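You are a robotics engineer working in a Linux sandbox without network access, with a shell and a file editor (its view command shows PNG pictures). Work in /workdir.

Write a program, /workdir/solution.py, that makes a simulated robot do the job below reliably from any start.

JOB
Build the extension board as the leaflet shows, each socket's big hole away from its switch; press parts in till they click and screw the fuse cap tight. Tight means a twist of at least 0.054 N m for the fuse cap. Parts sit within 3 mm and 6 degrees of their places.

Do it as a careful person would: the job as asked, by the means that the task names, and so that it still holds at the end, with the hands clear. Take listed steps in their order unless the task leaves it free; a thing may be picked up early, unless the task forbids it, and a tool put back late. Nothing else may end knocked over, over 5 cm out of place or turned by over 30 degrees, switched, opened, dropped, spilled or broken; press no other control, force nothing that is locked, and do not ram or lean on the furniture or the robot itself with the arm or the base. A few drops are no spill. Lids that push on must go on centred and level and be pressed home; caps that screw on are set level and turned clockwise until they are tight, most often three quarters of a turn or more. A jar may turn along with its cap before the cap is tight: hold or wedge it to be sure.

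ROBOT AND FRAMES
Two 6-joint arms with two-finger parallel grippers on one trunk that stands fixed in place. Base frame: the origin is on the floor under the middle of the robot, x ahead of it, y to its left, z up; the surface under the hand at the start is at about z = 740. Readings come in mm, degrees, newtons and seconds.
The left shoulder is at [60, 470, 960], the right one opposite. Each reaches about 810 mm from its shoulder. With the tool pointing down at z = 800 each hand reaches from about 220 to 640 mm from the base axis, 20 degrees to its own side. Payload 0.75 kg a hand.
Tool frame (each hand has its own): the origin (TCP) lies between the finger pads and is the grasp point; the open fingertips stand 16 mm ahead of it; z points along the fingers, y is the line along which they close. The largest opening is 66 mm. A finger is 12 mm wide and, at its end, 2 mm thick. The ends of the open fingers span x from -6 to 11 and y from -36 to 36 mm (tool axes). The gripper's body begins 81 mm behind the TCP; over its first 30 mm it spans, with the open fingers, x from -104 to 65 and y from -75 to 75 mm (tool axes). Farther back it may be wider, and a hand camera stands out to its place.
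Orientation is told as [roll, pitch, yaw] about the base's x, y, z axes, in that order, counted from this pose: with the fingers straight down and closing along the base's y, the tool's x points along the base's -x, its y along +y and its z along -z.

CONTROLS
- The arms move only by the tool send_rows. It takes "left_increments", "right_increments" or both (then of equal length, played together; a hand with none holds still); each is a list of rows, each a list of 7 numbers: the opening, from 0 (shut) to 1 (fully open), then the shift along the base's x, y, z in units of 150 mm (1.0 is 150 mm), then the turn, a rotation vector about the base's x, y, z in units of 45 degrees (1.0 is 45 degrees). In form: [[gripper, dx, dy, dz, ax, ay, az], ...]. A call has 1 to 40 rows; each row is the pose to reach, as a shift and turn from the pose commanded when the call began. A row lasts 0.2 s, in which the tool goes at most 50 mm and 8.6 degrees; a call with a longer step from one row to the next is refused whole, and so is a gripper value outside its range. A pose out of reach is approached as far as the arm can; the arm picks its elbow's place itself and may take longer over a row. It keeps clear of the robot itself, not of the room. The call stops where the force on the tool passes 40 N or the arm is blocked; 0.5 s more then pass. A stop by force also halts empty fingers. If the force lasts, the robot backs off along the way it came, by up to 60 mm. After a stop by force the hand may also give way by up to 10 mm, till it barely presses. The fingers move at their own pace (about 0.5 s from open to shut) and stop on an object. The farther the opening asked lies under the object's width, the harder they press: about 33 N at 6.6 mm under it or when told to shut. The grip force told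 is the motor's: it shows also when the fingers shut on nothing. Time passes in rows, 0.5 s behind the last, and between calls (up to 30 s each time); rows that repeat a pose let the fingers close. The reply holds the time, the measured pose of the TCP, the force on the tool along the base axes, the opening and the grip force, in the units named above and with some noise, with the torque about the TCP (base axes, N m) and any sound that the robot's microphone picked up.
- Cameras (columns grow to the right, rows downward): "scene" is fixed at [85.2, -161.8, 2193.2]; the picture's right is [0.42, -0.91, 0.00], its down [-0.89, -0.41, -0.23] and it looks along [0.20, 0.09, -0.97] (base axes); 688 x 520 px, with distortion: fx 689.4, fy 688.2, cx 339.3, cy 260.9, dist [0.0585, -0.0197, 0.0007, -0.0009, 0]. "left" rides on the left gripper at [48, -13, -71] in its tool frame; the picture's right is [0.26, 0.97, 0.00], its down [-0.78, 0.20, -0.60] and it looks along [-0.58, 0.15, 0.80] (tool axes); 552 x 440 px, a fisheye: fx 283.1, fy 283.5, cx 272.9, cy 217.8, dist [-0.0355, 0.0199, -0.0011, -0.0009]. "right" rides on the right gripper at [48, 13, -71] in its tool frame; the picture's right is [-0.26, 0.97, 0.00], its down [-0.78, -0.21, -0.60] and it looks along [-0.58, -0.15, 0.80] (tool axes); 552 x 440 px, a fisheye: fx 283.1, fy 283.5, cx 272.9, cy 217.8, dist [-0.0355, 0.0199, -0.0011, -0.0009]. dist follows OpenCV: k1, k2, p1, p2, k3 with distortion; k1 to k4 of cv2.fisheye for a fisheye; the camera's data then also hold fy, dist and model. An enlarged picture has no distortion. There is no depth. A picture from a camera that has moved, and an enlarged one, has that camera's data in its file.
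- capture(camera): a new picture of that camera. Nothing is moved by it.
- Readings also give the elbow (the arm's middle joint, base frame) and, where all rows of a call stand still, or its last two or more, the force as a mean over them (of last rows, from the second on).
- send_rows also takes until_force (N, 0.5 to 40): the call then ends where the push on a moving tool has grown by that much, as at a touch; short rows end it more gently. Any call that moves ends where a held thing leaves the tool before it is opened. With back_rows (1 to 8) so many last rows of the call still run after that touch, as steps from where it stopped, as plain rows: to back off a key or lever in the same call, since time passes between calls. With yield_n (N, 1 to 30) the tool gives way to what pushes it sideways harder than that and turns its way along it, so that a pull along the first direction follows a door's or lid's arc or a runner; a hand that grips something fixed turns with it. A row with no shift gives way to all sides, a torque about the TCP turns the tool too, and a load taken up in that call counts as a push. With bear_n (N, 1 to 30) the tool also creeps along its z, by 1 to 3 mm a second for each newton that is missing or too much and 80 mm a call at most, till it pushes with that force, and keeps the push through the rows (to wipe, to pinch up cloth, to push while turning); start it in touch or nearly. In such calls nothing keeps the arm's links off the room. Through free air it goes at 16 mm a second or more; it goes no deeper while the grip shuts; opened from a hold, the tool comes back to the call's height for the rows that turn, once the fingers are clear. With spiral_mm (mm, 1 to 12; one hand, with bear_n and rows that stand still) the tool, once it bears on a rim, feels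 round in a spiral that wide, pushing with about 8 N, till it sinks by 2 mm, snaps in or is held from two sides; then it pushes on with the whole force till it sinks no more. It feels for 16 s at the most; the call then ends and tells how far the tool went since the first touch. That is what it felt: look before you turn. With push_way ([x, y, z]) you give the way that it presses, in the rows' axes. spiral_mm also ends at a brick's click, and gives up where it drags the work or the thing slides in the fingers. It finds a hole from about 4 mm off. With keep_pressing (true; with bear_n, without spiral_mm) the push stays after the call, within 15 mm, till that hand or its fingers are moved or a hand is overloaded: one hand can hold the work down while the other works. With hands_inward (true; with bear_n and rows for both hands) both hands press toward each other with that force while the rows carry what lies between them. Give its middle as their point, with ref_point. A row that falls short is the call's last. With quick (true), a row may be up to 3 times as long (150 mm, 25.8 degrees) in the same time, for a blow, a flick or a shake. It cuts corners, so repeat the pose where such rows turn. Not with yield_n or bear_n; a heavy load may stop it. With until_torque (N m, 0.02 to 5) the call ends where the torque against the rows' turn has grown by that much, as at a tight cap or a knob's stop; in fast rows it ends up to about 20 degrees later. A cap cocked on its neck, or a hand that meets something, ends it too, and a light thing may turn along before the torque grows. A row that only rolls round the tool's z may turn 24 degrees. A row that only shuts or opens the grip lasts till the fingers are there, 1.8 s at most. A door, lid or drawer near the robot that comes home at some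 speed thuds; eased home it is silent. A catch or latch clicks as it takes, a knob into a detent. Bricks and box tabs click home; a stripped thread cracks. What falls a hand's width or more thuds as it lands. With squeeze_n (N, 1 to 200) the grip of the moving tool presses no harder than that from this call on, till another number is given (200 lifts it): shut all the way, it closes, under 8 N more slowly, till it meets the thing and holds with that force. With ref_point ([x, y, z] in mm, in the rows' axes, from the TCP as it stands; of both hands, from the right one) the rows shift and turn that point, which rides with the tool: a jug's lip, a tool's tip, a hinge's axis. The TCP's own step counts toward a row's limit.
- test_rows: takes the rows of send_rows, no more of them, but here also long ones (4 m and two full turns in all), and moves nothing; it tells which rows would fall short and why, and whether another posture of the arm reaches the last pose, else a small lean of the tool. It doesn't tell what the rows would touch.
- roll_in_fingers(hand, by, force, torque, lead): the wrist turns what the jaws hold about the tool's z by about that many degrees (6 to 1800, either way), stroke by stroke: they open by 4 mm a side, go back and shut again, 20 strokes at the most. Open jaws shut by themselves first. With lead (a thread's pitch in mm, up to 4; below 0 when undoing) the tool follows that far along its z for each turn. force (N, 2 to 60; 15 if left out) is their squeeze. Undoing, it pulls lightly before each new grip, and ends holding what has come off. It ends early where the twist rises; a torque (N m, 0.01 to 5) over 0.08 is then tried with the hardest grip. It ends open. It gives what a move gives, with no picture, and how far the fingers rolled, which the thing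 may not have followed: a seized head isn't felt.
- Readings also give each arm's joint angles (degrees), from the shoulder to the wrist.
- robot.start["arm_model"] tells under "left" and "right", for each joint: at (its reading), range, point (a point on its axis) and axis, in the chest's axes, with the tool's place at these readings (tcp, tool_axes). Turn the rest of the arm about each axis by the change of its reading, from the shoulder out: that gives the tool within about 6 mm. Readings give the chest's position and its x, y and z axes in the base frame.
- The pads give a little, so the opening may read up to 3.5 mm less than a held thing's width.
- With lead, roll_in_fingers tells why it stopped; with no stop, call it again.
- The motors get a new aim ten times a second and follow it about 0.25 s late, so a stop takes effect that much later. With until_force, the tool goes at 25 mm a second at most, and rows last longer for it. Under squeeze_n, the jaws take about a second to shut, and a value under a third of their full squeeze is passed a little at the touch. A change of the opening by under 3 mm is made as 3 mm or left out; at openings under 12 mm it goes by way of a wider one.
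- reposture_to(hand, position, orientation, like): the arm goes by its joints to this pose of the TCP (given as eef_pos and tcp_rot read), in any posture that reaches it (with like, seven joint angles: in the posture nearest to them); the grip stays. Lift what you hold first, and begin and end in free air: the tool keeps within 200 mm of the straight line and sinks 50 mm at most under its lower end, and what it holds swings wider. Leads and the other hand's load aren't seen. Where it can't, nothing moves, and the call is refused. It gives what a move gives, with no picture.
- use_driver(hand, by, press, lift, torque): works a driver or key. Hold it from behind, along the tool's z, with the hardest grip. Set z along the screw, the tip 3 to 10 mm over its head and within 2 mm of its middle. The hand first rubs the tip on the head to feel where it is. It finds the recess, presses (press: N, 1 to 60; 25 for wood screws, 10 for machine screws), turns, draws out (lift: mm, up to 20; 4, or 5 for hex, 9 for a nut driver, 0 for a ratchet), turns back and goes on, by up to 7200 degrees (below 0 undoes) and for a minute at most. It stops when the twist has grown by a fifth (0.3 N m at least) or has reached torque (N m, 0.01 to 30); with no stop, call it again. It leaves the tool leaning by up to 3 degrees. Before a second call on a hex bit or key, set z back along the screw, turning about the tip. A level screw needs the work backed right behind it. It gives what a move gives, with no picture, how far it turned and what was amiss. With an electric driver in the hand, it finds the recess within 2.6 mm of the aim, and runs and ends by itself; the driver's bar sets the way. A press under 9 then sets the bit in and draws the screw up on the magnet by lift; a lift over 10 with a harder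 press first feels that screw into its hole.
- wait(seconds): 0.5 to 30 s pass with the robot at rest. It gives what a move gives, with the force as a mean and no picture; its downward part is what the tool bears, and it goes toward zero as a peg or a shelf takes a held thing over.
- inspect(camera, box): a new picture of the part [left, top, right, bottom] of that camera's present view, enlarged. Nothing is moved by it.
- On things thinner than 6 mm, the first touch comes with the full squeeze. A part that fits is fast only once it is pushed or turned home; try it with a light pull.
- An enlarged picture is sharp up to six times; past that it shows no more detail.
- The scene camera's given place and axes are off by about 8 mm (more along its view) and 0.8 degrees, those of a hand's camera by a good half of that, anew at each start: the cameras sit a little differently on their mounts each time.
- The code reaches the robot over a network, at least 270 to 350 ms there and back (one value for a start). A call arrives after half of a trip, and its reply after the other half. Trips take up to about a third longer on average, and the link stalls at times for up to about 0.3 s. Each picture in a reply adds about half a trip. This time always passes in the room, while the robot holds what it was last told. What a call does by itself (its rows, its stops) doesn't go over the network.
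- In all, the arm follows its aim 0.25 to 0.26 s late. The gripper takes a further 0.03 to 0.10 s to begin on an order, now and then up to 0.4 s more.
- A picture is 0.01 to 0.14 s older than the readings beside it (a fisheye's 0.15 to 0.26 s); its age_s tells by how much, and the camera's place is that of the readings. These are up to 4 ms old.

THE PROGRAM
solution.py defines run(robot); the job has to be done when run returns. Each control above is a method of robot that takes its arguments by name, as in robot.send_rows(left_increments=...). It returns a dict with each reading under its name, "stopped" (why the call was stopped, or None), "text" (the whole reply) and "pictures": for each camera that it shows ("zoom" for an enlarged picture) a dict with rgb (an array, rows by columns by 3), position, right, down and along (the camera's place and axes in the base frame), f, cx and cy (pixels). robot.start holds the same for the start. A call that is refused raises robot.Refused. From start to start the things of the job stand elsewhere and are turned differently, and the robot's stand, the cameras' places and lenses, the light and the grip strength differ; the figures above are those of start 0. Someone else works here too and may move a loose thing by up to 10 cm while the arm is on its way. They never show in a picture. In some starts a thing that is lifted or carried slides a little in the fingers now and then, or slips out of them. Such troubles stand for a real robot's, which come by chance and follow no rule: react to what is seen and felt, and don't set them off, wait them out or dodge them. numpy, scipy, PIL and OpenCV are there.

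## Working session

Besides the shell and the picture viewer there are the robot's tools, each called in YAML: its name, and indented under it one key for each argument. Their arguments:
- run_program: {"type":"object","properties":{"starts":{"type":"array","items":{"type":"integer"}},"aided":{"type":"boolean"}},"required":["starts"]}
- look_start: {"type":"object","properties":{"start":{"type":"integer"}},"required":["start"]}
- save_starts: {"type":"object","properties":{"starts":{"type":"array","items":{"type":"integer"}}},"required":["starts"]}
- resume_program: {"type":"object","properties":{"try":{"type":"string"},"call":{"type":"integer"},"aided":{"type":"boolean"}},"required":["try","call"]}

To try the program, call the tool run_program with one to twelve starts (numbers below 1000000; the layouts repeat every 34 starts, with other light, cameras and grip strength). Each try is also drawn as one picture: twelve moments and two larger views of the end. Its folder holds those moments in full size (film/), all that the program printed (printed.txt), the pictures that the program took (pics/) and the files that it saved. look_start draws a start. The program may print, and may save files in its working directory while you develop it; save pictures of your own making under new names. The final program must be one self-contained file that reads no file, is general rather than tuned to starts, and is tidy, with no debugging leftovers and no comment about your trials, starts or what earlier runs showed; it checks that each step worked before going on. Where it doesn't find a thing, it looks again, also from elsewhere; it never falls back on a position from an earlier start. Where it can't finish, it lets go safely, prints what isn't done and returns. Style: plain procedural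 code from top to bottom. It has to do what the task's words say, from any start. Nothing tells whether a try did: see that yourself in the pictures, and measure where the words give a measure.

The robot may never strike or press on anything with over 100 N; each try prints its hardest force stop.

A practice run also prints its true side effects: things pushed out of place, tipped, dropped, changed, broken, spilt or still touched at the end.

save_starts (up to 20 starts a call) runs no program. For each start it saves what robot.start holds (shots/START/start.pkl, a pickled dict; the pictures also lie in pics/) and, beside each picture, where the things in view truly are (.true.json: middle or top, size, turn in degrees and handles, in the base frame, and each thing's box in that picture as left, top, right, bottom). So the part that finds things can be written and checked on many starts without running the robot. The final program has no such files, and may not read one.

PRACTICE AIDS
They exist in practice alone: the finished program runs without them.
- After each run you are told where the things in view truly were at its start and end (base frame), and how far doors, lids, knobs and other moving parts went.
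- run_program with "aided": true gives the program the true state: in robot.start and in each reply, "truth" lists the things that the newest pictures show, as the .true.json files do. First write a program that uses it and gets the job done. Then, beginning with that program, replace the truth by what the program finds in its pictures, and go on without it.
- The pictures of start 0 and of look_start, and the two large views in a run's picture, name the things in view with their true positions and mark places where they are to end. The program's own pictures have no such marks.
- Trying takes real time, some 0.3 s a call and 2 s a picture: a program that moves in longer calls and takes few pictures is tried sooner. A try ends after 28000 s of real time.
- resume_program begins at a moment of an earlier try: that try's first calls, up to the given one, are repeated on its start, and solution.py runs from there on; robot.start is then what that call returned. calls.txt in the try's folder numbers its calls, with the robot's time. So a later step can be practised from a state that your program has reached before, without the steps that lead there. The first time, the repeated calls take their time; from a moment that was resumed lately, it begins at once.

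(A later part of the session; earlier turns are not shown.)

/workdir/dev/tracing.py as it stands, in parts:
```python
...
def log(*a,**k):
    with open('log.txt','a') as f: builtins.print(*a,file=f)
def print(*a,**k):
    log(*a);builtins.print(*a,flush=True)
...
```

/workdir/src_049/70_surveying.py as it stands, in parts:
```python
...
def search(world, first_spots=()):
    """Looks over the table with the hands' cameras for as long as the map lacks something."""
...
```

run_program:
  starts: [3,20,16,7]

```text
start 3: the program ran to its end; ended at 3422 s after 1723 calls; force stops 2, the hardest at 44 N; side effects: none; picture: runs/051_start3/film.png
truly, at the start (base frame, mm): board shell middle [485.0, 180.0, 757.0], turned -90.0 degrees; earth rail middle [408.0, 519.0, 748.0], turned -92.0 degrees; neutral rail middle [363.0, 493.0, 748.0], turned -88.0 degrees; live rail middle [314.0, 457.0, 748.0], turned -101.0 degrees; surge guard middle [472.0, -258.0, 748.0], turned 163.0 degrees; grid frame middle [551.0, 573.0, 746.0], turned 84.0 degrees; socket module middle [604.0, 365.0, 754.0], turned -36.0 degrees; switch module middle [443.0, -131.0, 751.0], turned 41.0 degrees; socket module middle [373.0, 265.0, 754.0], turned 114.0 degrees; switch module middle [588.0, 91.0, 751.0], turned -159.0 degrees; socket module middle [329.0, 149.0, 754.0], turned -13.0 degrees; switch module middle [352.0, -316.0, 751.0], turned -67.0 degrees; socket module middle [300.0, 79.0, 754.0], turned -85.0 degrees; switch module middle [305.0, -218.0, 751.0], turned 121.0 degrees; charging module middle [382.0, -168.0, 751.0], turned -164.0 degrees; pilot lamp middle [622.0, 147.0, 747.0], turned 53.0 degrees
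truly, at the end (base frame, mm): board shell middle [495.0, 172.0, 757.0], turned -89.0 degrees; earth rail middle [522.0, 152.0, 754.0], turned 91.0 degrees; neutral rail middle [496.0, 152.0, 754.0], turned -89.0 degrees; live rail middle [468.0, 151.0, 754.0], turned -89.0 degrees; surge guard middle [493.0, 280.0, 754.0], turned -89.0 degrees; grid frame middle [495.0, 172.0, 775.0], turned -89.0 degrees; socket module middle [521.0, 73.0, 778.0], turned -89.0 degrees; switch module middle [466.0, 123.0, 778.0], turned 91.0 degrees; socket module middle [518.0, 229.0, 778.0], turned -89.0 degrees; switch module middle [467.0, 71.0, 778.0], turned 92.0 degrees; socket module middle [520.0, 125.0, 778.0], turned -89.0 degrees; switch module middle [464.0, 227.0, 778.0], turned -89.0 degrees; socket module middle [519.0, 177.0, 778.0], turned -89.0 degrees; switch module middle [465.0, 175.0, 778.0], turned 91.0 degrees; charging module middle [516.0, 278.0, 778.0], turned 91.0 degrees; pilot lamp middle [463.0, 257.0, 779.0], turned -111.0 degrees
Setback: the fingers haven't shut on the switch.
Setback: the switch isn't where it was.
Setback: the lamp doesn't go in.
Setback: the lamp doesn't go in.
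Setback: the fuse doesn't go in.
Setback: the fuse doesn't go in.
Setback: the fuse doesn't go in.
Setback: the fuse doesn't go in.
Setback: the fuse doesn't go in.
Setback: the fuse doesn't go in.
Setback: the left arm was stopped: stopped in row 4 (left hand): the force on the tool passed its limit at 40 N (the readings are from after the stop); the commanded pose is now the measured one.
The extension board is built and its fuse cap is tight.

start 20: the program ran to its end; ended at 2350 s after 1141 calls; force stops 0; side effects: none; picture: runs/051_start20/film.png
truly, at the start (base frame, mm): board shell middle [444.0, 45.0, 757.0], turned -95.0 degrees; earth rail middle [425.0, 328.0, 748.0], turned -69.0 degrees; neutral rail middle [325.0, 348.0, 748.0], turned -100.0 degrees; live rail middle [256.0, 412.0, 748.0], turned 93.0 degrees; surge guard middle [284.0, -407.0, 748.0], turned -48.0 degrees; grid frame middle [650.0, 294.0, 746.0], turned 9.0 degrees; socket module middle [276.0, 169.0, 754.0], turned 135.0 degrees; switch module middle [269.0, -188.0, 751.0], turned 7.0 degrees; socket module middle [307.0, -2.0, 754.0], turned 70.0 degrees; switch module middle [592.0, -239.0, 751.0], turned -56.0 degrees; socket module middle [380.0, -157.0, 754.0], turned 155.0 degrees; switch module middle [600.0, -131.0, 751.0], turned 87.0 degrees; socket module middle [308.0, -251.0, 754.0], turned -69.0 degrees; switch module middle [354.0, -315.0, 751.0], turned -92.0 degrees; charging module middle [269.0, -85.0, 751.0], turned -90.0 degrees; pilot lamp middle [335.0, 100.0, 747.0], turned 176.0 degrees
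truly, at the end (base frame, mm): board shell middle [457.0, 46.0, 757.0], turned -95.0 degrees; earth rail middle [482.0, 23.0, 754.0], turned 85.0 degrees; neutral rail middle [455.0, 26.0, 754.0], turned 85.0 degrees; live rail middle [428.0, 28.0, 754.0], turned -95.0 degrees; surge guard middle [467.0, 153.0, 754.0], turned 85.0 degrees; grid frame middle [457.0, 46.0, 775.0], turned -95.0 degrees; socket module middle [486.0, 99.0, 778.0], turned -95.0 degrees; switch module middle [418.0, -51.0, 778.0], turned 83.0 degrees; socket module middle [481.0, 47.0, 778.0], turned -96.0 degrees; switch module middle [427.0, 52.0, 778.0], turned -94.0 degrees; socket module middle [476.0, -4.0, 778.0], turned -95.0 degrees; switch module middle [423.0, 1.0, 778.0], turned -94.0 degrees; socket module middle [471.0, -56.0, 778.0], turned -96.0 degrees; switch module middle [432.0, 104.0, 778.0], turned -94.0 degrees; charging module middle [491.0, 149.0, 778.0], turned 84.0 degrees; pilot lamp middle [435.0, 134.0, 779.0], turned -7.0 degrees
Setback: the live rail doesn't go in.
The extension board is built and its fuse cap is tight.

start 16: the program ran to its end; ended at 3402 s after 1127 calls; force stops 1, the hardest at 40 N; side effects: none; picture: runs/051_start16/film.png
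truly, at the start (base frame, mm): board shell middle [487.0, 171.0, 757.0], turned -90.0 degrees; earth rail middle [441.0, 526.0, 748.0], turned -85.0 degrees; neutral rail middle [396.0, 531.0, 748.0], turned -86.0 degrees; live rail middle [319.0, 436.0, 748.0], turned -68.0 degrees; surge guard middle [400.0, -107.0, 748.0], turned -119.0 degrees; grid frame middle [581.0, 536.0, 746.0], turned 65.0 degrees; socket module middle [314.0, 256.0, 754.0], turned -93.0 degrees; switch module middle [302.0, 30.0, 751.0], turned -131.0 degrees; socket module middle [385.0, 265.0, 754.0], turned -164.0 degrees; switch module middle [655.0, 98.0, 751.0], turned -146.0 degrees; socket module middle [329.0, 136.0, 754.0], turned 26.0 degrees; switch module middle [449.0, -335.0, 751.0], turned 151.0 degrees; socket module middle [385.0, 64.0, 754.0], turned -98.0 degrees; switch module middle [345.0, -242.0, 751.0], turned -78.0 degrees; charging module middle [437.0, -31.0, 751.0], turned 174.0 degrees; pilot lamp middle [374.0, 206.0, 747.0], turned -77.0 degrees
truly, at the end (base frame, mm): board shell middle [499.0, 147.0, 757.0], turned -88.0 degrees; earth rail middle [527.0, 128.0, 754.0], turned 92.0 degrees; neutral rail middle [499.0, 128.0, 754.0], turned 92.0 degrees; live rail middle [473.0, 127.0, 754.0], turned 92.0 degrees; surge guard middle [495.0, 255.0, 754.0], turned 92.0 degrees; grid frame middle [499.0, 147.0, 775.0], turned -88.0 degrees; socket module middle [585.0, 413.0, 754.0], turned -26.0 degrees; switch module middle [302.0, 30.0, 751.0], turned -131.0 degrees; socket module middle [521.0, 156.0, 791.0], turned 2.0 degrees; switch module middle [585.0, 340.0, 751.0], turned -137.0 degrees; socket module middle [521.0, 204.0, 778.0], turned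 -88.0 degrees; switch module middle [449.0, -335.0, 751.0], turned 151.0 degrees; socket module middle [384.0, 64.0, 761.0], turned -100.0 degrees; switch module middle [345.0, -242.0, 751.0], turned -78.0 degrees; charging module middle [519.0, 254.0, 778.0], turned 92.0 degrees; pilot lamp middle [374.0, 206.0, 747.0], turned -77.0 degrees
Setback: the charger doesn't go in.
Setback: the socket doesn't go in.
Setback: the socket has slipped out of the fingers.
Setback: the board isn't where it was.
Setback: the left arm was stopped: stopped in row 6 (left hand): the force on the tool passed its limit at 40 N (the readings are from after the stop); the commanded pose is now the measured one.
Setback: the socket doesn't go in.
Setback: the socket doesn't go in.
Setback: the socket doesn't go in.
Setback: the socket doesn't go in.
Not done: socket, socket, socket, switch, switch, switch, switch, holder, lamp, cover, fuse, cap.

start 7: the program ran to its end; ended at 3072 s after 1445 calls; force stops 1, the hardest at 46 N; side effects: none; picture: runs/051_start7/film.png
truly, at the start (base frame, mm): board shell middle [435.0, 30.0, 757.0], turned -90.0 degrees; earth rail middle [365.0, 325.0, 748.0], turned -85.0 degrees; neutral rail middle [320.0, 340.0, 748.0], turned -90.0 degrees; live rail middle [259.0, 336.0, 748.0], turned -106.0 degrees; cartridge fuse middle [545.0, -25.0, 760.0], turned -90.0 degrees; surge guard middle [349.0, -269.0, 748.0], turned 135.0 degrees; grid frame middle [562.0, 414.0, 746.0], turned -142.0 degrees; socket module middle [264.0, 183.0, 754.0], turned 180.0 degrees; switch module middle [343.0, -183.0, 751.0], turned -41.0 degrees; socket module middle [331.0, 95.0, 754.0], turned -133.0 degrees; switch module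 middle [606.0, -204.0, 751.0], turned 24.0 degrees; socket module middle [250.0, 108.0, 754.0], turned 179.0 degrees; switch module middle [289.0, -306.0, 751.0], turned 83.0 degrees; socket module middle [310.0, -48.0, 754.0], turned -66.0 degrees; switch module middle [238.0, -22.0, 751.0], turned 90.0 degrees; charging module middle [270.0, -188.0, 751.0], turned 132.0 degrees
truly, at the end (base frame, mm): board shell middle [435.0, 35.0, 757.0], turned -91.0 degrees; earth rail middle [462.0, 14.0, 754.0], turned 89.0 degrees; neutral rail middle [435.0, 15.0, 754.0], turned 89.0 degrees; live rail middle [408.0, 15.0, 754.0], turned 89.0 degrees; cartridge fuse middle [545.0, -25.0, 760.0], turned -90.0 degrees; surge guard middle [436.0, 143.0, 754.0], turned -90.0 degrees; grid frame middle [435.0, 35.0, 775.0], turned -91.0 degrees; socket module middle [459.0, 39.0, 778.0], turned -90.0 degrees; switch module middle [406.0, 91.0, 778.0], turned -90.0 degrees; socket module middle [459.0, 91.0, 778.0], turned -90.0 degrees; switch module middle [404.0, -13.0, 778.0], turned -90.0 degrees; socket module middle [458.0, -65.0, 778.0], turned -90.0 degrees; switch module middle [405.0, 39.0, 778.0], turned 89.0 degrees; socket module middle [458.0, -13.0, 778.0], turned -90.0 degrees; switch module middle [404.0, -65.0, 778.0], turned -90.0 degrees; charging module middle [460.0, 141.0, 778.0], turned 89.0 degrees
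Setback: the live rail doesn't go in.
Setback: the fingers haven't shut on the socket.
Setback: the cover doesn't go in.
Setback: the cover doesn't go in.
Setback: the cover has slipped out of the fingers.
Setback: no cover is to be found.
Setback: no cover is to be found.
Setback: no cover is to be found.
Setback: no cover is to be found.
Setback: no cover is to be found.
Not done: cover, fuse, cap.
```

```bash
cd /workdir && cat > dev/lg.py <<'E'
import sys,re
run,step=sys.argv[1],sys.argv[2]
skip=int(sys.argv[3]) if len(sys.argv)>3 else 0;n=int(sys.argv[4]) if len(sys.argv)>4 else 60
pat=sys.argv[5] if len(sys.argv)>5 else '.'
t=open('runs/%s/log.txt'%run).read()
t=t.split('===== %s '%step)[1].split('=====')[0] if step!='-' else t.split('=====')[0]
L=[l for l in t.split('\n') if not re.search('CHECKPOINT|corners',l) and re.search(pat,l)]
for l in L[skip:skip+n]:
    l=re.sub(r'-?\d+\.\d\d+',lambda m:'%.1f'%float(m.group()) if abs(float(m.group()))>1 else ('%.2f'%float(m.group())).replace('0.','.'),l)
    l=re.sub(r'\s+',' ',l.replace('array','').replace(',','').replace('(','').replace(')','')).replace('[ ','[').replace(' ]',']')
    print(l[:150])
print(len(L),'lines')
E
cat > dev/sum.sh <<'E'
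for d in runs/$1_*; do echo "$d $(grep -E 'TRIES' $d/log.txt | sed -E 's/.*TRIES (live |neutral |earth )?(....?).* ([0-9]) *$/\2\3/' | tr '\n' ' ')"; done
E
bash dev/sum.sh 051; python3 dev/lg.py 051_start16 7 0 70
```

```text
runs/051_start16 rail2 rail1 rail1 surg1 fram1 char2 sock1 
runs/051_start20 rail3 rail1 rail1 surg1 fram4 char1 sock1 sock1 sock1 sock1 swit3 swit1 swit1 swit1 hold1 lamp1 cove2 fuse1 cap1 
runs/051_start3 rail3 rail1 rail1 surg1 fram1 char1 sock1 sock1 sock1 sock1 swit1 swit1 swit1 swit1 hold3 lamp3 cove3 fuse1 cap3 
runs/051_start7 rail4 rail1 rail3 surg1 fram1 char2 sock1 sock1 sock1 sock1 swit1 swit1 swit1 swit1 hold2 lamp1 
socket 
[440] plan socket left True 0.0 45 55 [384.0 286.2 739.9] [515.7 194.2 763.6] tilts [0 0] 
[442] look socket .98 [-.41 -2.6 .11 .02 -.09 -.07] #104
[444] at grasp [-.48 -.55 1.5 .06 -.25 .22] [1.7 0.2 2.1] 
[445] shut 43.8 45 [-.37 -.53 1.3 -.09 -.41 .02] [1.7 0. 10.9] 
[447] in hand socket [.21 .94 0.9] [0.7 -1.0 -.07 .12 -.38 .14] #105
[449] in hand socket [.15 .91 .87] [1.2 -1.1 4.5 .25 .37 -.42] #106
[449] board .81 [-.55 .45 .05 .22 .08 -0.2] #107
[451] in hand socket [.92 .87 .88] [1.2 -1.1 4.5 .25 .37 -.42] #108
[451] board 0.9 [.11 .07 .23 .02 -.14 -.03] #109
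[454] above [1 -1] [-2.8 -3.7 -1.6 11.2 12.0 -.44] 
[457] dipped [-2.6 -3.1 4.5 11.2 12.1 -.24] [1.6 -1.7 2.2] 
[458] stage [-2.8 -.38 6.9 10.9 12.2 .08] [4.2 0.4 3.2] 
[459] stage [-.69 .66 6.3 5.7 5.9 .01] [-0.9 0.9 4.4] 
[460] stage [1.6 1.3 6.1 .24 .04 -.11] [-7.2 6.8 4.] 
[461] stage [1.8 1.1 6.3 -.05 -.15 -0.1] [-14.3 8.8 8.9] 
[464] in hand socket [.56 .88 .93] [4.2 -.97 4.4 .44 7.0 -.48] #110
[464] board .83 [.09 -0.8 -.27 -.05 -.02 .18] #111
[464] in? 11.9 [-.78 -.55 9.8 -.23 6.6 -.22] 
Setback: the socket doesn't go in.
[466] ROBOT send_rows stopped in row 6 left hand: the held thing left the tool; the commanded pose is now the measured one
Setback: the socket has slipped out of the fingers.
[476] found {'socket': 1} ['socket' [209. 567.] .63] #112
[478] look socket .23 [-15.4 -13.1 -.18 -.02 .07 -88.8] #113
[478] found {'socket': 1} ['socket' [170. 549.] .67] #114
[480] look socket .25 [-2.8 -20.6 .65 .05 .02 -.07] #115
[480] found {'socket': 1} ['socket' [341. 86.] .62] #116
[482] look socket .36 [8.2 .71 .31 -86.3 13.3 -21.5] #117
[482] found {'socket': 1} ['socket' [274. 275.] .62] #118
[484] look socket .26 [4.0 2.1 .26 87.3 -3.2 23.4] #119
[494] found {'socket': 1} ['socket' [411. 121.] 0.7] #120
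[496] look socket .32 [6.7 -4.7 -.11 .02 -.07 .21] #121
[496] found {'socket': 1} ['socket' [407. 194.] .67] #122
[499] look socket .37 [2.7 -8.0 -.12 .13 .73 .29] #123
[520] plan socket left True 0.0 45 55 [381.7 82.9 739.9] [515.4 193.9 763.6] tilts [0 0] 
[522] look socket 1.0 [1.1 -.33 -.08 -.13 .14 .06] #124
[526] at grasp [-1.6 1.3 -.59 .04 .18 .01] [-0.3 -0.3 2.3] 
[527] shut 43.8 45 [-1.3 1.0 -.88 -.07 .09 -.09] [-3. 3. 4.3] 
[529] in hand socket [.23 .98 .91] [.52 -.75 .13 -.13 -.51 -.41] #125
[531] in hand socket [1.1 .98 .91] [.52 -.75 .13 -.13 -.51 -.41] #126
[531] board .85 [-2.7 2.0 .23 .09 .12 -.07] #127
[533] in hand socket [.85 .89 .85] [.68 -.71 .17 .12 -.59 -.45] #128
[533] board .81 [.72 .23 .13 -.03 .07 .16] #129
[538] above [1 -1] [-.26 -8.8 -22.3 12.3 10.6 .55] 
[539] dipped [.66 -10.7 -20.7 13.0 10.8 .04] [-10.4 8.6 33.6] 
[540] stage [1.6 -13.5 -17.8 13.7 10.1 .45] [-2. 7.7 29.9] 
[542] in hand socket [.28 .45 .57] [-4.2 -.42 -4.4 .96 -14.8 -.33] #130
[542] board .81 [.01 -.45 .22 .02 -.24 -.07] #131
[542] in? 48.7 [6.2 14.2 41.1 13.6 9.4 .66] 
[545] in hand socket [.27 .46 .58] [-4.2 -.54 -4.0 1.3 -14.1 -.56] #132
[545] board .82 [-.34 -.09 -.31 .04 0.1 -.11] #133
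[547] in hand socket [.31 .43 .57] [-4.1 -.48 -4.7 .99 -14.3 -.51] #134
[547] board .84 [-.34 -0. -.01 -.02 .06 .13] #135
[552] above [-1 -1] [-1.4 -5.5 -11.5 11.6 -12.4 -.27] 
[553] dipped [-2.4 -10.2 -9.6 12.5 -12.9 .18] [-9.1 11.4 28.5] 
[554] stage [-1.6 -9.9 -9.2 13.6 -13.8 1.2] [6.3 -1.1 11.] 
[557] in hand socket [.21 .31 0.6] [-6.8 .13 -6.8 .88 -19.8 -.94] #136
[557] board .84 [.74 -.27 -0. -.02 -.13 -.06] #137
[557] in? 42.7 [.97 10.3 33.8 13.8 -13.6 1.5] 
[560] in hand socket [.31 .42 .54] [-5.7 -.27 -5.2 .82 -17.9 -1.0] #138
[560] board .83 [-.17 .01 -.14 .04 .06 -.04] #139
[562] in hand socket [.25 .39 .54] [-3.2 -.53 -4.1 .74 -12.1 -1.6] #140
[562] board 0.9 [.18 .07 .07 -.09 .12 .02] #141
[567] above [-1 1] [7.9 5.1 -6.0 -10.6 -12.2 1.1] 
[569] dipped [12.0 9.0 .92 -10.5 -12.6 1.3] [-1.1 9.4 16.4] 
[570] stage [11.5 12.1 1.7 -10.6 -12.5 .71] [-9.2 9.3 14.4] 
[571] stage [14.8 16.8 -.13 -4.2 -6.5 .98] [7.9 0.9 5.9] 
[574] in hand socket [.23 .34 .37] [-.38 -0.2 -3.6 .04 -12.2 -0.4] #142
[574] board .81 [-.08 -.89 -.22 -.08 -.06 -.06] #143
[574] in? 22.8 [-14.3 18.2 19.3 -4.2 -6.4 .75] 
305 lines
```

```bash
cd /workdir && python3 dev/lg.py 051_start7 16 0 200 'plan|shut|in hand|in\?|Setback|ROBOT|aside|board|above' | cut -c1-110 | head -75
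```

```text
[985] plan cover right True 0.2 56.8 66 [494.1 -288.3 740.] [428.6 20.1 789.7] tilts [10 10] 
[995] shut 56.0 56.8 [-2.7 -.23 -1.9 -.23 .01 -.19] [-3.4 -1.8 3.7] 
[997] in hand cover [.48 .98 .89] [-0.5 .64 -.71 -.21 0. -.18] #222
[997] aside [0 0 10] 2.4 
[1002] in hand cover [.98 .91 .85] [-0.5 .64 -.71 -.21 0. -.18] #223
[1002] board .95 [-0.2 .75 -.49 -.08 .05 -.05] #224
[1009] above [1 1] [-2.4 -3.6 -6.8 -6.7 9.0 -.08] 
[1021] in hand cover [.52 0.9 0.8] [-.39 .67 -.69 -.54 .93 -.12] #225
[1021] in? 24.9 [-12.4 -3.8 20.0 .19 2.3 -.16] 
[1022] aside [0 0 10] 2.5 
[1027] in hand cover [.22 .89 .84] [-1.4 .57 3.2 .14 1.1 0.4] #226
[1027] board .95 [.07 .03 0.5 .23 .23 .01] #227
[1031] above [1 1] [-3.3 -3.5 -1.4 -7.1 8.8 .12] 
[1041] in hand cover [.57 .92 .88] [-1.5 .62 3.0 .02 -.09 .36] #228
[1041] in? 50.9 [-12.9 -3.6 43.7 -5.4 1.4 .67] 
[1042] aside [80 -120 40] 2.4 
[1047] in hand cover [.32 .96 .91] [-.46 1.1 1.3 -2.5 4.2 -.18] #229
[1047] board .95 [-1.7 -1.2 -1.4 .06 -.04 .17] #230
[1051] above [1 1] [-3.1 -2.5 -1.2 -7.2 9.1 .14] 
[1061] in hand cover [.28 .83 0.8] [-1.1 .34 1.2 -1.9 3.3 .16] #231
[1061] in? 50.7 [.72 -6.5 40.7 -6.3 2.3 1.0] 
[1062] aside [-80 -120 10] 2.4 
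[1067] in hand cover [.22 .23 .85] [-0. 1.2 .01 -4.6 7.6 -.36] #232
[1067] board .88 [.29 .49 .74 -.23 -.39 -0.1] #233
[1074] above [-1 1] [46.7 32.5 -12. -6.4 -8.2 -.27] 
[1081] in hand cover [.17 .15 .38] [.77 .61 .01 -6.2 20.9 -.44] #234
[1081] in? 67.0 [52.8 -28.7 42.3 -6.8 -9.2 -.47] 
Setback: the cover doesn't go in.
[1088] in hand cover [.14 .08 0.4] [-1.4 1.3 3.4 -5.8 27.0 -.16] #235
[1104] plan cover right True 0.2 56.8 66 [433.0 -299.5 740.5] [427.1 20.2 789.1] tilts [10 10] 
[1114] shut 56.0 56.8 [.06 1.6 .41 .03 -.24 -.06] [0.1 0.1 4.8] 
[1116] in hand cover [.38 .97 .91] [-.52 .77 -.24 -0.2 -.28 0.1] #238
[1116] aside [0 -80 40] 2.4 
[1121] in hand cover [.81 .92 .85] [-.41 .58 -.12 -.31 -.18 .03] #239
[1121] board .99 [-.45 -0.2 .29 .11 .01 .09] #240
[1125] above [1 1] [-3.5 -2.1 -2.5 -7.0 9.1 -.02] 
[1136] in hand cover [.63 .85 .82] [-.51 .49 -0.3 -.27 -.62 0.2] #241
[1136] in? 22.5 [-9.6 -6.5 18.3 -4.1 .46 -.15] 
[1137] aside [0 0 40] 2.4 
[1142] in hand cover [.87 .91 .85] [-.63 0.6 -.48 -.44 -.71 .15] #242
[1142] board .91 [.26 .73 .08 .03 .19 .06] #243
[1147] above [1 1] [-3.0 -2.3 -3.0 -7. 9.1 -.07] 
[1159] in hand cover [.65 0.9 .84] [-.59 .74 -1.0 -.93 -.22 .31] #244
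[1159] in? 21.4 [-11.1 -5.5 16.8 .61 2.0 -.46] 
[1160] aside [-120 -120 40] 2.4 
[1165] in hand cover [.99 .93 .87] [-.59 .74 -1.0 -.93 -.22 .31] #245
[1165] board .87 [0.2 .41 .11 -.11 -.34 .08] #246
[1169] above [1 1] [-3.5 -3.6 -3.2 -6.8 9.1 .08] 
[1179] in hand cover [.81 .89 .85] [-.47 .87 -1.4 -1.1 -.33 .29] #247
[1179] in? 56.0 [-15.5 -.65 46.4 -5.1 2.6 .52] 
[1180] aside [-120 -120 40] 2.4 
[1185] in hand cover [.26 .93 .89] [.07 .86 -1.1 -1.7 4.1 .26] #248
[1185] board .89 [-.26 .07 .12 .04 -0.1 0.1] #249
[1191] above [1 1] [-2.9 -3.9 -4.8 -6.8 9.0 -.16] 
[1199] in hand cover [.85 .94 .84] [.34 1.1 -1.2 -1.7 4.0 .15] #250
[1199] in? 53.5 [1.2 -4.1 44.4 -5.5 2.2 .83] 
Setback: the cover doesn't go in.
[1206] in hand cover [.15 .18 .49] [.72 1.1 -1.4 -4.0 14.9 -.53] #251
[1222] plan cover right True 0.2 56.8 66 [411.1 -302.4 740.4] [426.8 21.3 789.7] tilts [10 10] 
[1231] shut 56.0 56.8 [-1.2 .04 -0.7 -.22 -.01 .46] [-3.1 -1.6 6.5] 
[1233] in hand cover [.29 .96 .91] [-1.2 .78 -.24 -.38 -.06 .37] #254
[1233] aside [0 -80 40] 2.4 
[1238] in hand cover [.93 .89 .82] [-1.2 .78 -.24 -.38 -.06 .37] #255
[1238] board .98 [-.79 -.81 -.62 0.1 .28 -.12] #256
[1242] above [1 1] [-3.6 -3.2 -1.9 -7.0 8.7 .01] 
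[1253] in hand cover [.86 .88 .83] [-1.2 .64 -.44 -.59 -.28 .41] #257
[1253] in? 27.5 [-11.7 -4.3 22.5 -3.1 1.2 .12] 
[1254] aside [-120 -120 40] 2.4 
[1259] in hand cover [.27 .91 .88] [-1.7 .57 2.7 .28 -.01 .57] #258
[1259] board .88 [.85 .92 .66 -.08 -.23 .04] #259
[1260] ROBOT send_rows stopped in row 8 right hand: the held thing left the tool; the commanded pose is now th
Setback: the cover has slipped out of the fingers.
[1270] board anew .37 [-239.1 443.8 -.78 .06 -.28 .43] 
Setback: no cover is to be found.
[1309] board anew .39 [-19.7 2.3 -.63 -.15 .54 -4.0] 
```

```bash
cd /workdir && ls && wc -l src/*.py && cat src/00_base.py src/10_shapes.py src/15_parts.py
```

```text
__pycache__
build.sh
dev
mont.py
pics
runs
shots
solution.py
src
src_049
src_old
start0
v
   126 src/00_base.py
    88 src/10_shapes.py
   100 src/15_parts.py
   260 src/20_vision.py
   138 src/30_arms.py
   107 src/40_looking.py
   224 src/45_finding.py
    95 src/50_clearance.py
   182 src/55_moving.py
    70 src/60_calibrating.py
   181 src/65_planning.py
   124 src/70_surveying.py
   163 src/75_handling.py
   255 src/80_inserting.py
    58 src/85_screwing.py
    98 src/90_main.py
  2269 total
"""Builds the extension board with two arms.

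Every part is found by fitting a small solid model to enlarged pictures. The scene camera
gives the map of the table; the hand cameras guide each grasp and each insertion.
Lengths are in mm, angles in degrees, and poses are 4 x 4 matrices in the base frame.
"""
import itertools

import cv2
import numpy as np
from scipy.linalg import block_diag
from scipy.spatial.transform import Rotation

cv2.setNumThreads(1)

DEG = np.pi / 180
TABLE = 740.0
HANDS = ("left", "right")
UP = np.array([0.0, 0.0, 1.0])


class Setback(Exception):
    """Something didn't go as planned: the hands are cleared and the table is looked over afresh."""


# ---------------------------------------------------------------- poses

def rot(vector):
    """Rotation matrix of a rotation vector in degrees."""
    return cv2.Rodrigues(np.asarray(vector, float) * DEG)[0]


def rotvec(R):
    return Rotation.from_matrix(R).as_rotvec() / DEG


def turn(axis, angle):
    """Rotation about one axis. Like the functions below it, it also takes whole arrays."""
    angle = np.asarray(angle) * DEG
    R = np.zeros((*angle.shape, 3, 3))
    i, j = (axis + 1) % 3, (axis + 2) % 3
    R[..., axis, axis] = 1
    R[..., i, i] = R[..., j, j] = np.cos(angle)
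    R[..., j, i] = np.sin(angle)
    R[..., i, j] = -R[..., j, i]
    return R


def rx(angle):
    return turn(0, angle)


def ry(angle):
    return turn(1, angle)


def rz(angle):
    return turn(2, angle)


def pose(R=np.eye(3), p=(0, 0, 0)):
    T = np.zeros((*np.broadcast_shapes(R.shape[:-2], np.shape(p)[:-1]), 4, 4))
    T[..., :3, :3], T[..., :3, 3], T[..., 3, 3] = R, p, 1
    return T


def at(x, y, z, yaw=0.0):
    return pose(rz(yaw), (x, y, z))


def inv(T):
    R = T[..., :3, :3].swapaxes(-1, -2)
    return pose(R, -(R @ T[..., :3, 3:])[..., 0])


def apply(T, points):
    return np.asarray(points, float) @ T[..., :3, :3].swapaxes(-1, -2) + (T[:, None, :3, 3] if T.ndim > 2 else T[:3, 3])


def shifted(T, shift):
    return pose(T[..., :3, :3], T[..., :3, 3] + shift)


def raised(T, height):
    return shifted(T, np.multiply.outer(height, UP))


def nudged(T, twist):
    """T shifted by twist[:3] and turned about its own origin by twist[3:], in base axes."""
    return pose(rot(twist[3:]) @ T[:3, :3], T[:3, 3] + twist[:3])


def twist_to(A, B):
    """The twist that nudges A onto B."""
    return np.r_[B[:3, 3] - A[:3, 3], rotvec(B[:3, :3] @ A[:3, :3].T)]


def norm(vector):
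    return float(np.linalg.norm(vector))


def angle_between(a, b):
    return np.arctan2(norm(np.cross(a, b)), np.dot(a, b)) / DEG


def wrap(angle):
    return (angle + 180) % 360 - 180


def heading(vector):
    vector = np.asarray(vector)
    return np.arctan2(vector[..., 1], vector[..., 0]) / DEG


def lever(offset):
    """Carries a twist about one point over to a point that lies at this offset from it."""
    L = np.eye(6)
    L[:3, 3:] = np.cross(np.eye(3), offset).T * DEG
    return L


def spread(shift, turn):
    """Covariance of a pose from the standard deviations of its shift and its turn."""
    return np.diag(np.r_[np.broadcast_to(shift, 3), np.broadcast_to(turn, 3)] ** 2.0)


# ---------------------------------------------------------------- solid models

NEAR = 12.0
COLOURS = {name: np.array(rgb, float) for name, rgb in {
    "table": (125, 125, 123), "shaded table": (103, 103, 102), "white": (210, 205, 195), "ivory": (185, 181, 168),
    "floor": (156, 152, 140), "shade": (68, 67, 63), "clip": (165, 160, 147), "grey": (135, 135, 135),
    "dark": (45, 46, 46), "black": (28, 28, 28), "steel": (170, 168, 165), "red": (175, 45, 36),
    "rocker": (155, 48, 42), "green": (52, 140, 65), "blue": (58, 110, 180), "orange": (195, 108, 38),
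    "brass": (120, 92, 28), "wood": (146, 108, 66)}.items()}
OPPONENT = np.array([[0.58, 1.0, 0.6], [0.58, -1.0, 0.6], [0.58, 0.0, -1.2]], np.float32)


def rectangle(length, width, x=0.0, y=0.0, radius=0.0):
    corners = []
    for k, (sx, sy) in enumerate(((1, 1), (-1, 1), (-1, -1), (1, -1))):
        for angle in np.linspace(0, 90, 4 if radius > 2 else 2) if radius else (0,):
            corners.append((x + sx * (length / 2 - radius) + radius * np.cos((90 * k + angle) * DEG),
                            y + sy * (width / 2 - radius) + radius * np.sin((90 * k + angle) * DEG)))
    return np.array(corners)


def circle(diameter, x=0.0, y=0.0):
    angles = np.arange(24) * 15 * DEG
    return np.c_[np.cos(angles), np.sin(angles)] * diameter * 0.503 + (x, y)


def level(outline, z):
    return np.c_[outline, np.full(len(outline), z)]


def patch(outline, z, colour):
    """A printed mark: one face that looks upward. A face is (rings, colour, starts a surface)."""
    return [([level(outline, z + 0.1)], colour, True)]


def walls(low, high, colour):
    """The faces between two rings; those that meet at a slight angle make one surface."""
    faces = []
    for k in range(len(low)):
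        j = (k + 1) % len(low)
        corner = angle_between(low[k] - low[k - 1], low[j] - low[k]) > 35
        faces.append(([np.array([low[k], low[j], high[j], high[k]])], colour, corner or k == 0))
    return faces


def prism(outline, bottom, top, colour, holes=()):
    rings = [outline] + [hole[::-1] for hole in holes]
    faces = [([level(ring, top) for ring in rings], colour, True),
             ([level(ring[::-1], bottom) for ring in rings], colour, True)]
    for ring in rings:
        faces += walls(level(ring, bottom), level(ring, top), colour)
    return faces


def lathe(profile, x=0.0, y=0.0):
    """A round part from (diameter, height, colour of the face that ends there), going up its outside."""
    rings = [level(circle(diameter, x, y), z) for diameter, z, _ in profile]
    faces = [([rings[0][::-1]], profile[0][2], True), ([rings[-1]], profile[-1][2], True)]
    for low, high, (diameter, z, colour) in zip(rings, rings[1:], profile[1:]):
        if low[0, 2] == z:
            faces.append(([low, high[::-1]] if low[0, 0] > high[0, 0] else [high[::-1], low], colour, True))
        else:
            faces += walls(low, high, colour)
    return faces


def placed(faces, T):
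    return [([apply(T, ring) for ring in rings], colour, new) for rings, colour, new in faces]


def solid(faces):
    """Packs faces into the arrays that are drawn."""
    points, slices, normals, count = [], [], [], 0
    for rings, _, _ in faces:
        normal = np.cross(rings[0], np.roll(rings[0], -1, 0)).sum(0)
        normals.append(normal / norm(normal))
        slices.append([])
        for ring in rings:
            slices[-1].append(slice(count, count + len(ring)))
            points.append(ring)
            count += len(ring)
    return {"points": np.vstack(points), "rings": slices, "normals": np.array(normals),
            "starts": np.array([rings[0].start for rings in slices]),
            "colours": np.array([COLOURS[colour] for _, colour, _ in faces]),
            "shiny": np.array([colour == "steel" for _, colour, _ in faces]),
            "surfaces": np.cumsum([new for _, _, new in faces]) - 1}


# ---------------------------------------------------------------- the parts
# The board's frame has its origin under the middle of the shell, x along its length away from the
# surge guard and y toward the sockets. Each part's frame has its origin under its middle.

COLUMNS = (-56, -4, 48, 100)
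RAIL_PLACES = {"live rail": (-27, "red"), "neutral rail": (0, "dark"), "earth rail": (27, "green")}
SHELL_WALL = prism(rectangle(268, 112, radius=4.8), 0, 34, "ivory", [rectangle(260.3, 104.3)])


def shell_faces():
    faces = SHELL_WALL + prism(rectangle(260.8, 104.8), 0.5, 6, "floor")
    for y, colour in RAIL_PLACES.values():
        faces += patch(rectangle(168, 12, 20, y), 6, colour)
        for end in (1, -1):
            faces += prism(rectangle(3, 18.5, 20 + end * 102, y), 6, 13, "clip")
            for side in (1, -1):
                faces += prism(rectangle(14, 2.8, 20 + end * 93.7, y + side * 8), 6, 13, "clip")
    faces += prism(rectangle(30.7, 46.5, -108), 6, 11.6, "clip", [rectangle(25, 41, -108)])
    return faces + patch(rectangle(22, 36, -108), 6, "orange")


def rail_faces(colour):
    faces = prism(rectangle(200, 12), 0, 3.5, colour) + prism(rectangle(196, 7.7), 3.5, 15.3, colour)
    faces += patch(rectangle(188, 2.2), 15.3, "brass")
    for k in range(4):
        faces += prism(rectangle(9, 5.4, (k - 1.5) * 52), 15.3, 16, "brass")
    return faces


def plate_holes(socket, switch, charger, holder, lamp):
    holes = [rectangle(*charger, -106, 24), circle(holder, -113, -30), circle(lamp, -86, -30)]
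    for x in COLUMNS:
        holes += [rectangle(*socket, x, 24), rectangle(*switch, x, -30)]
    return holes


def module_faces(body, head, colour):
    """The edges are slightly rounded, so the boxes are drawn a trifle smaller than they are."""
    return (prism(rectangle(*np.subtract(body, 0.4)), 0.1, 16, "dark")
            + prism(rectangle(*np.subtract(head, 0.2), radius=1.1), 16, 27.9, colour))


def charger_faces():
    faces = module_faces((18, 40), (22, 45), "grey")
    for y in (9.5, -9.5):
        faces += patch(rectangle(7, 13.6, 0, y), 27.9, "white") + patch(rectangle(5.4, 12, 0, y), 28, "black")
    return faces


FUSE_IN_BLOCK = at(55, 0, 4)


def block_faces():
    return prism(rectangle(159.8, 35.8, radius=1.5), 0, 16, "wood",
                 [circle(11.4, -55), circle(15.2, 0), circle(8.3, 55)])


# Sections of a finger in the tool's frame: z, its span in x, and its span outward from the pad.
FINGER = np.array([(16, -2.2, 7.8, 0, 1.7), (-14, -13.4, 13.5, 3.1, 15.6), (-35, -30, 26, 4, 25),
                   (-80, -33, 28, 4, 30)])


def finger_faces(opening):
    """The two fingers in the tool's frame, a little larger than they are."""
    faces = []
    for side in (1, -1):
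        rings = []
        for z, x0, x1, y0, y1 in FINGER + (1, -1.2, 1.2, -0.8, 1):
            low, high = sorted((side * (opening / 2 + y0), side * (opening / 2 + y1)))
            rings.append(np.array([(x1, high, z), (x0, high, z), (x0, low, z), (x1, low, z)]))
        faces += [([rings[0]], "black", True)]
        for end, root in zip(rings, rings[1:]):
            faces += walls(root, end, "black")
    return faces


FACES = {
    "shell": shell_faces(),
    **{name: rail_faces(colour) for name, (_, colour) in RAIL_PLACES.items()},
    "surge guard": prism(rectangle(23.8, 39.8, radius=1.2), 0.1, 15.9, "orange"),
    "frame": prism(rectangle(268, 112, radius=4.5), 5, 11, "dark",
                   plate_holes((37, 41), (19, 26), (19, 41), 15, 11)),
    "charger": charger_faces(),
    "socket": module_faces((36, 40), (44, 45), "white") + patch(circle(8.3, 0, 11.7), 27.9, "black")
    + patch(circle(5.9, 9.5, -10.5), 27.9, "black") + patch(circle(5.9, -9.5, -10.5), 27.9, "black"),
    "switch": module_faces((18, 25), (22, 30), "white") + prism(rectangle(15.8, 23.8), 27.9, 28.9, "rocker"),
    "holder": lathe([(11.6, 0, "dark"), (14, 1.2, "dark"), (14, 16, "dark"), (19.6, 16, "dark"), (19.6, 28, "dark"),
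                     (12.1, 28, "dark"), (12.1, 36, "brass")]) + patch(circle(7), 36, "black"),
    "lamp": lathe([(8.2, 0, "dark"), (10, 1, "dark"), (10, 16, "dark"), (14, 16, "green"), (14, 28.4, "green"),
                   (11.1, 30, "green")]),
    "cover": prism(rectangle(268, 112, radius=4.8), 0, 10, "blue",
                   plate_holes((45.4, 46.4), (23.4, 31.4), (23.4, 46.4), 21, 15)),
    "fuse": lathe([(4.8, 0, "steel"), (6, 0.6, "steel"), (6, 7, "steel"), (5.8, 7.1, "white"), (5.8, 24.9, "white"),
                   (6, 25, "steel"), (6, 31.4, "steel"), (4.8, 32, "steel")]),
    "cap": lathe([(22.3, 0, "dark"), (22.3, 22.3, "dark"), (20.4, 23.3, "dark")]),
    "block": block_faces(),
}
MODELS = {name: solid(faces) for name, faces in FACES.items()}
```

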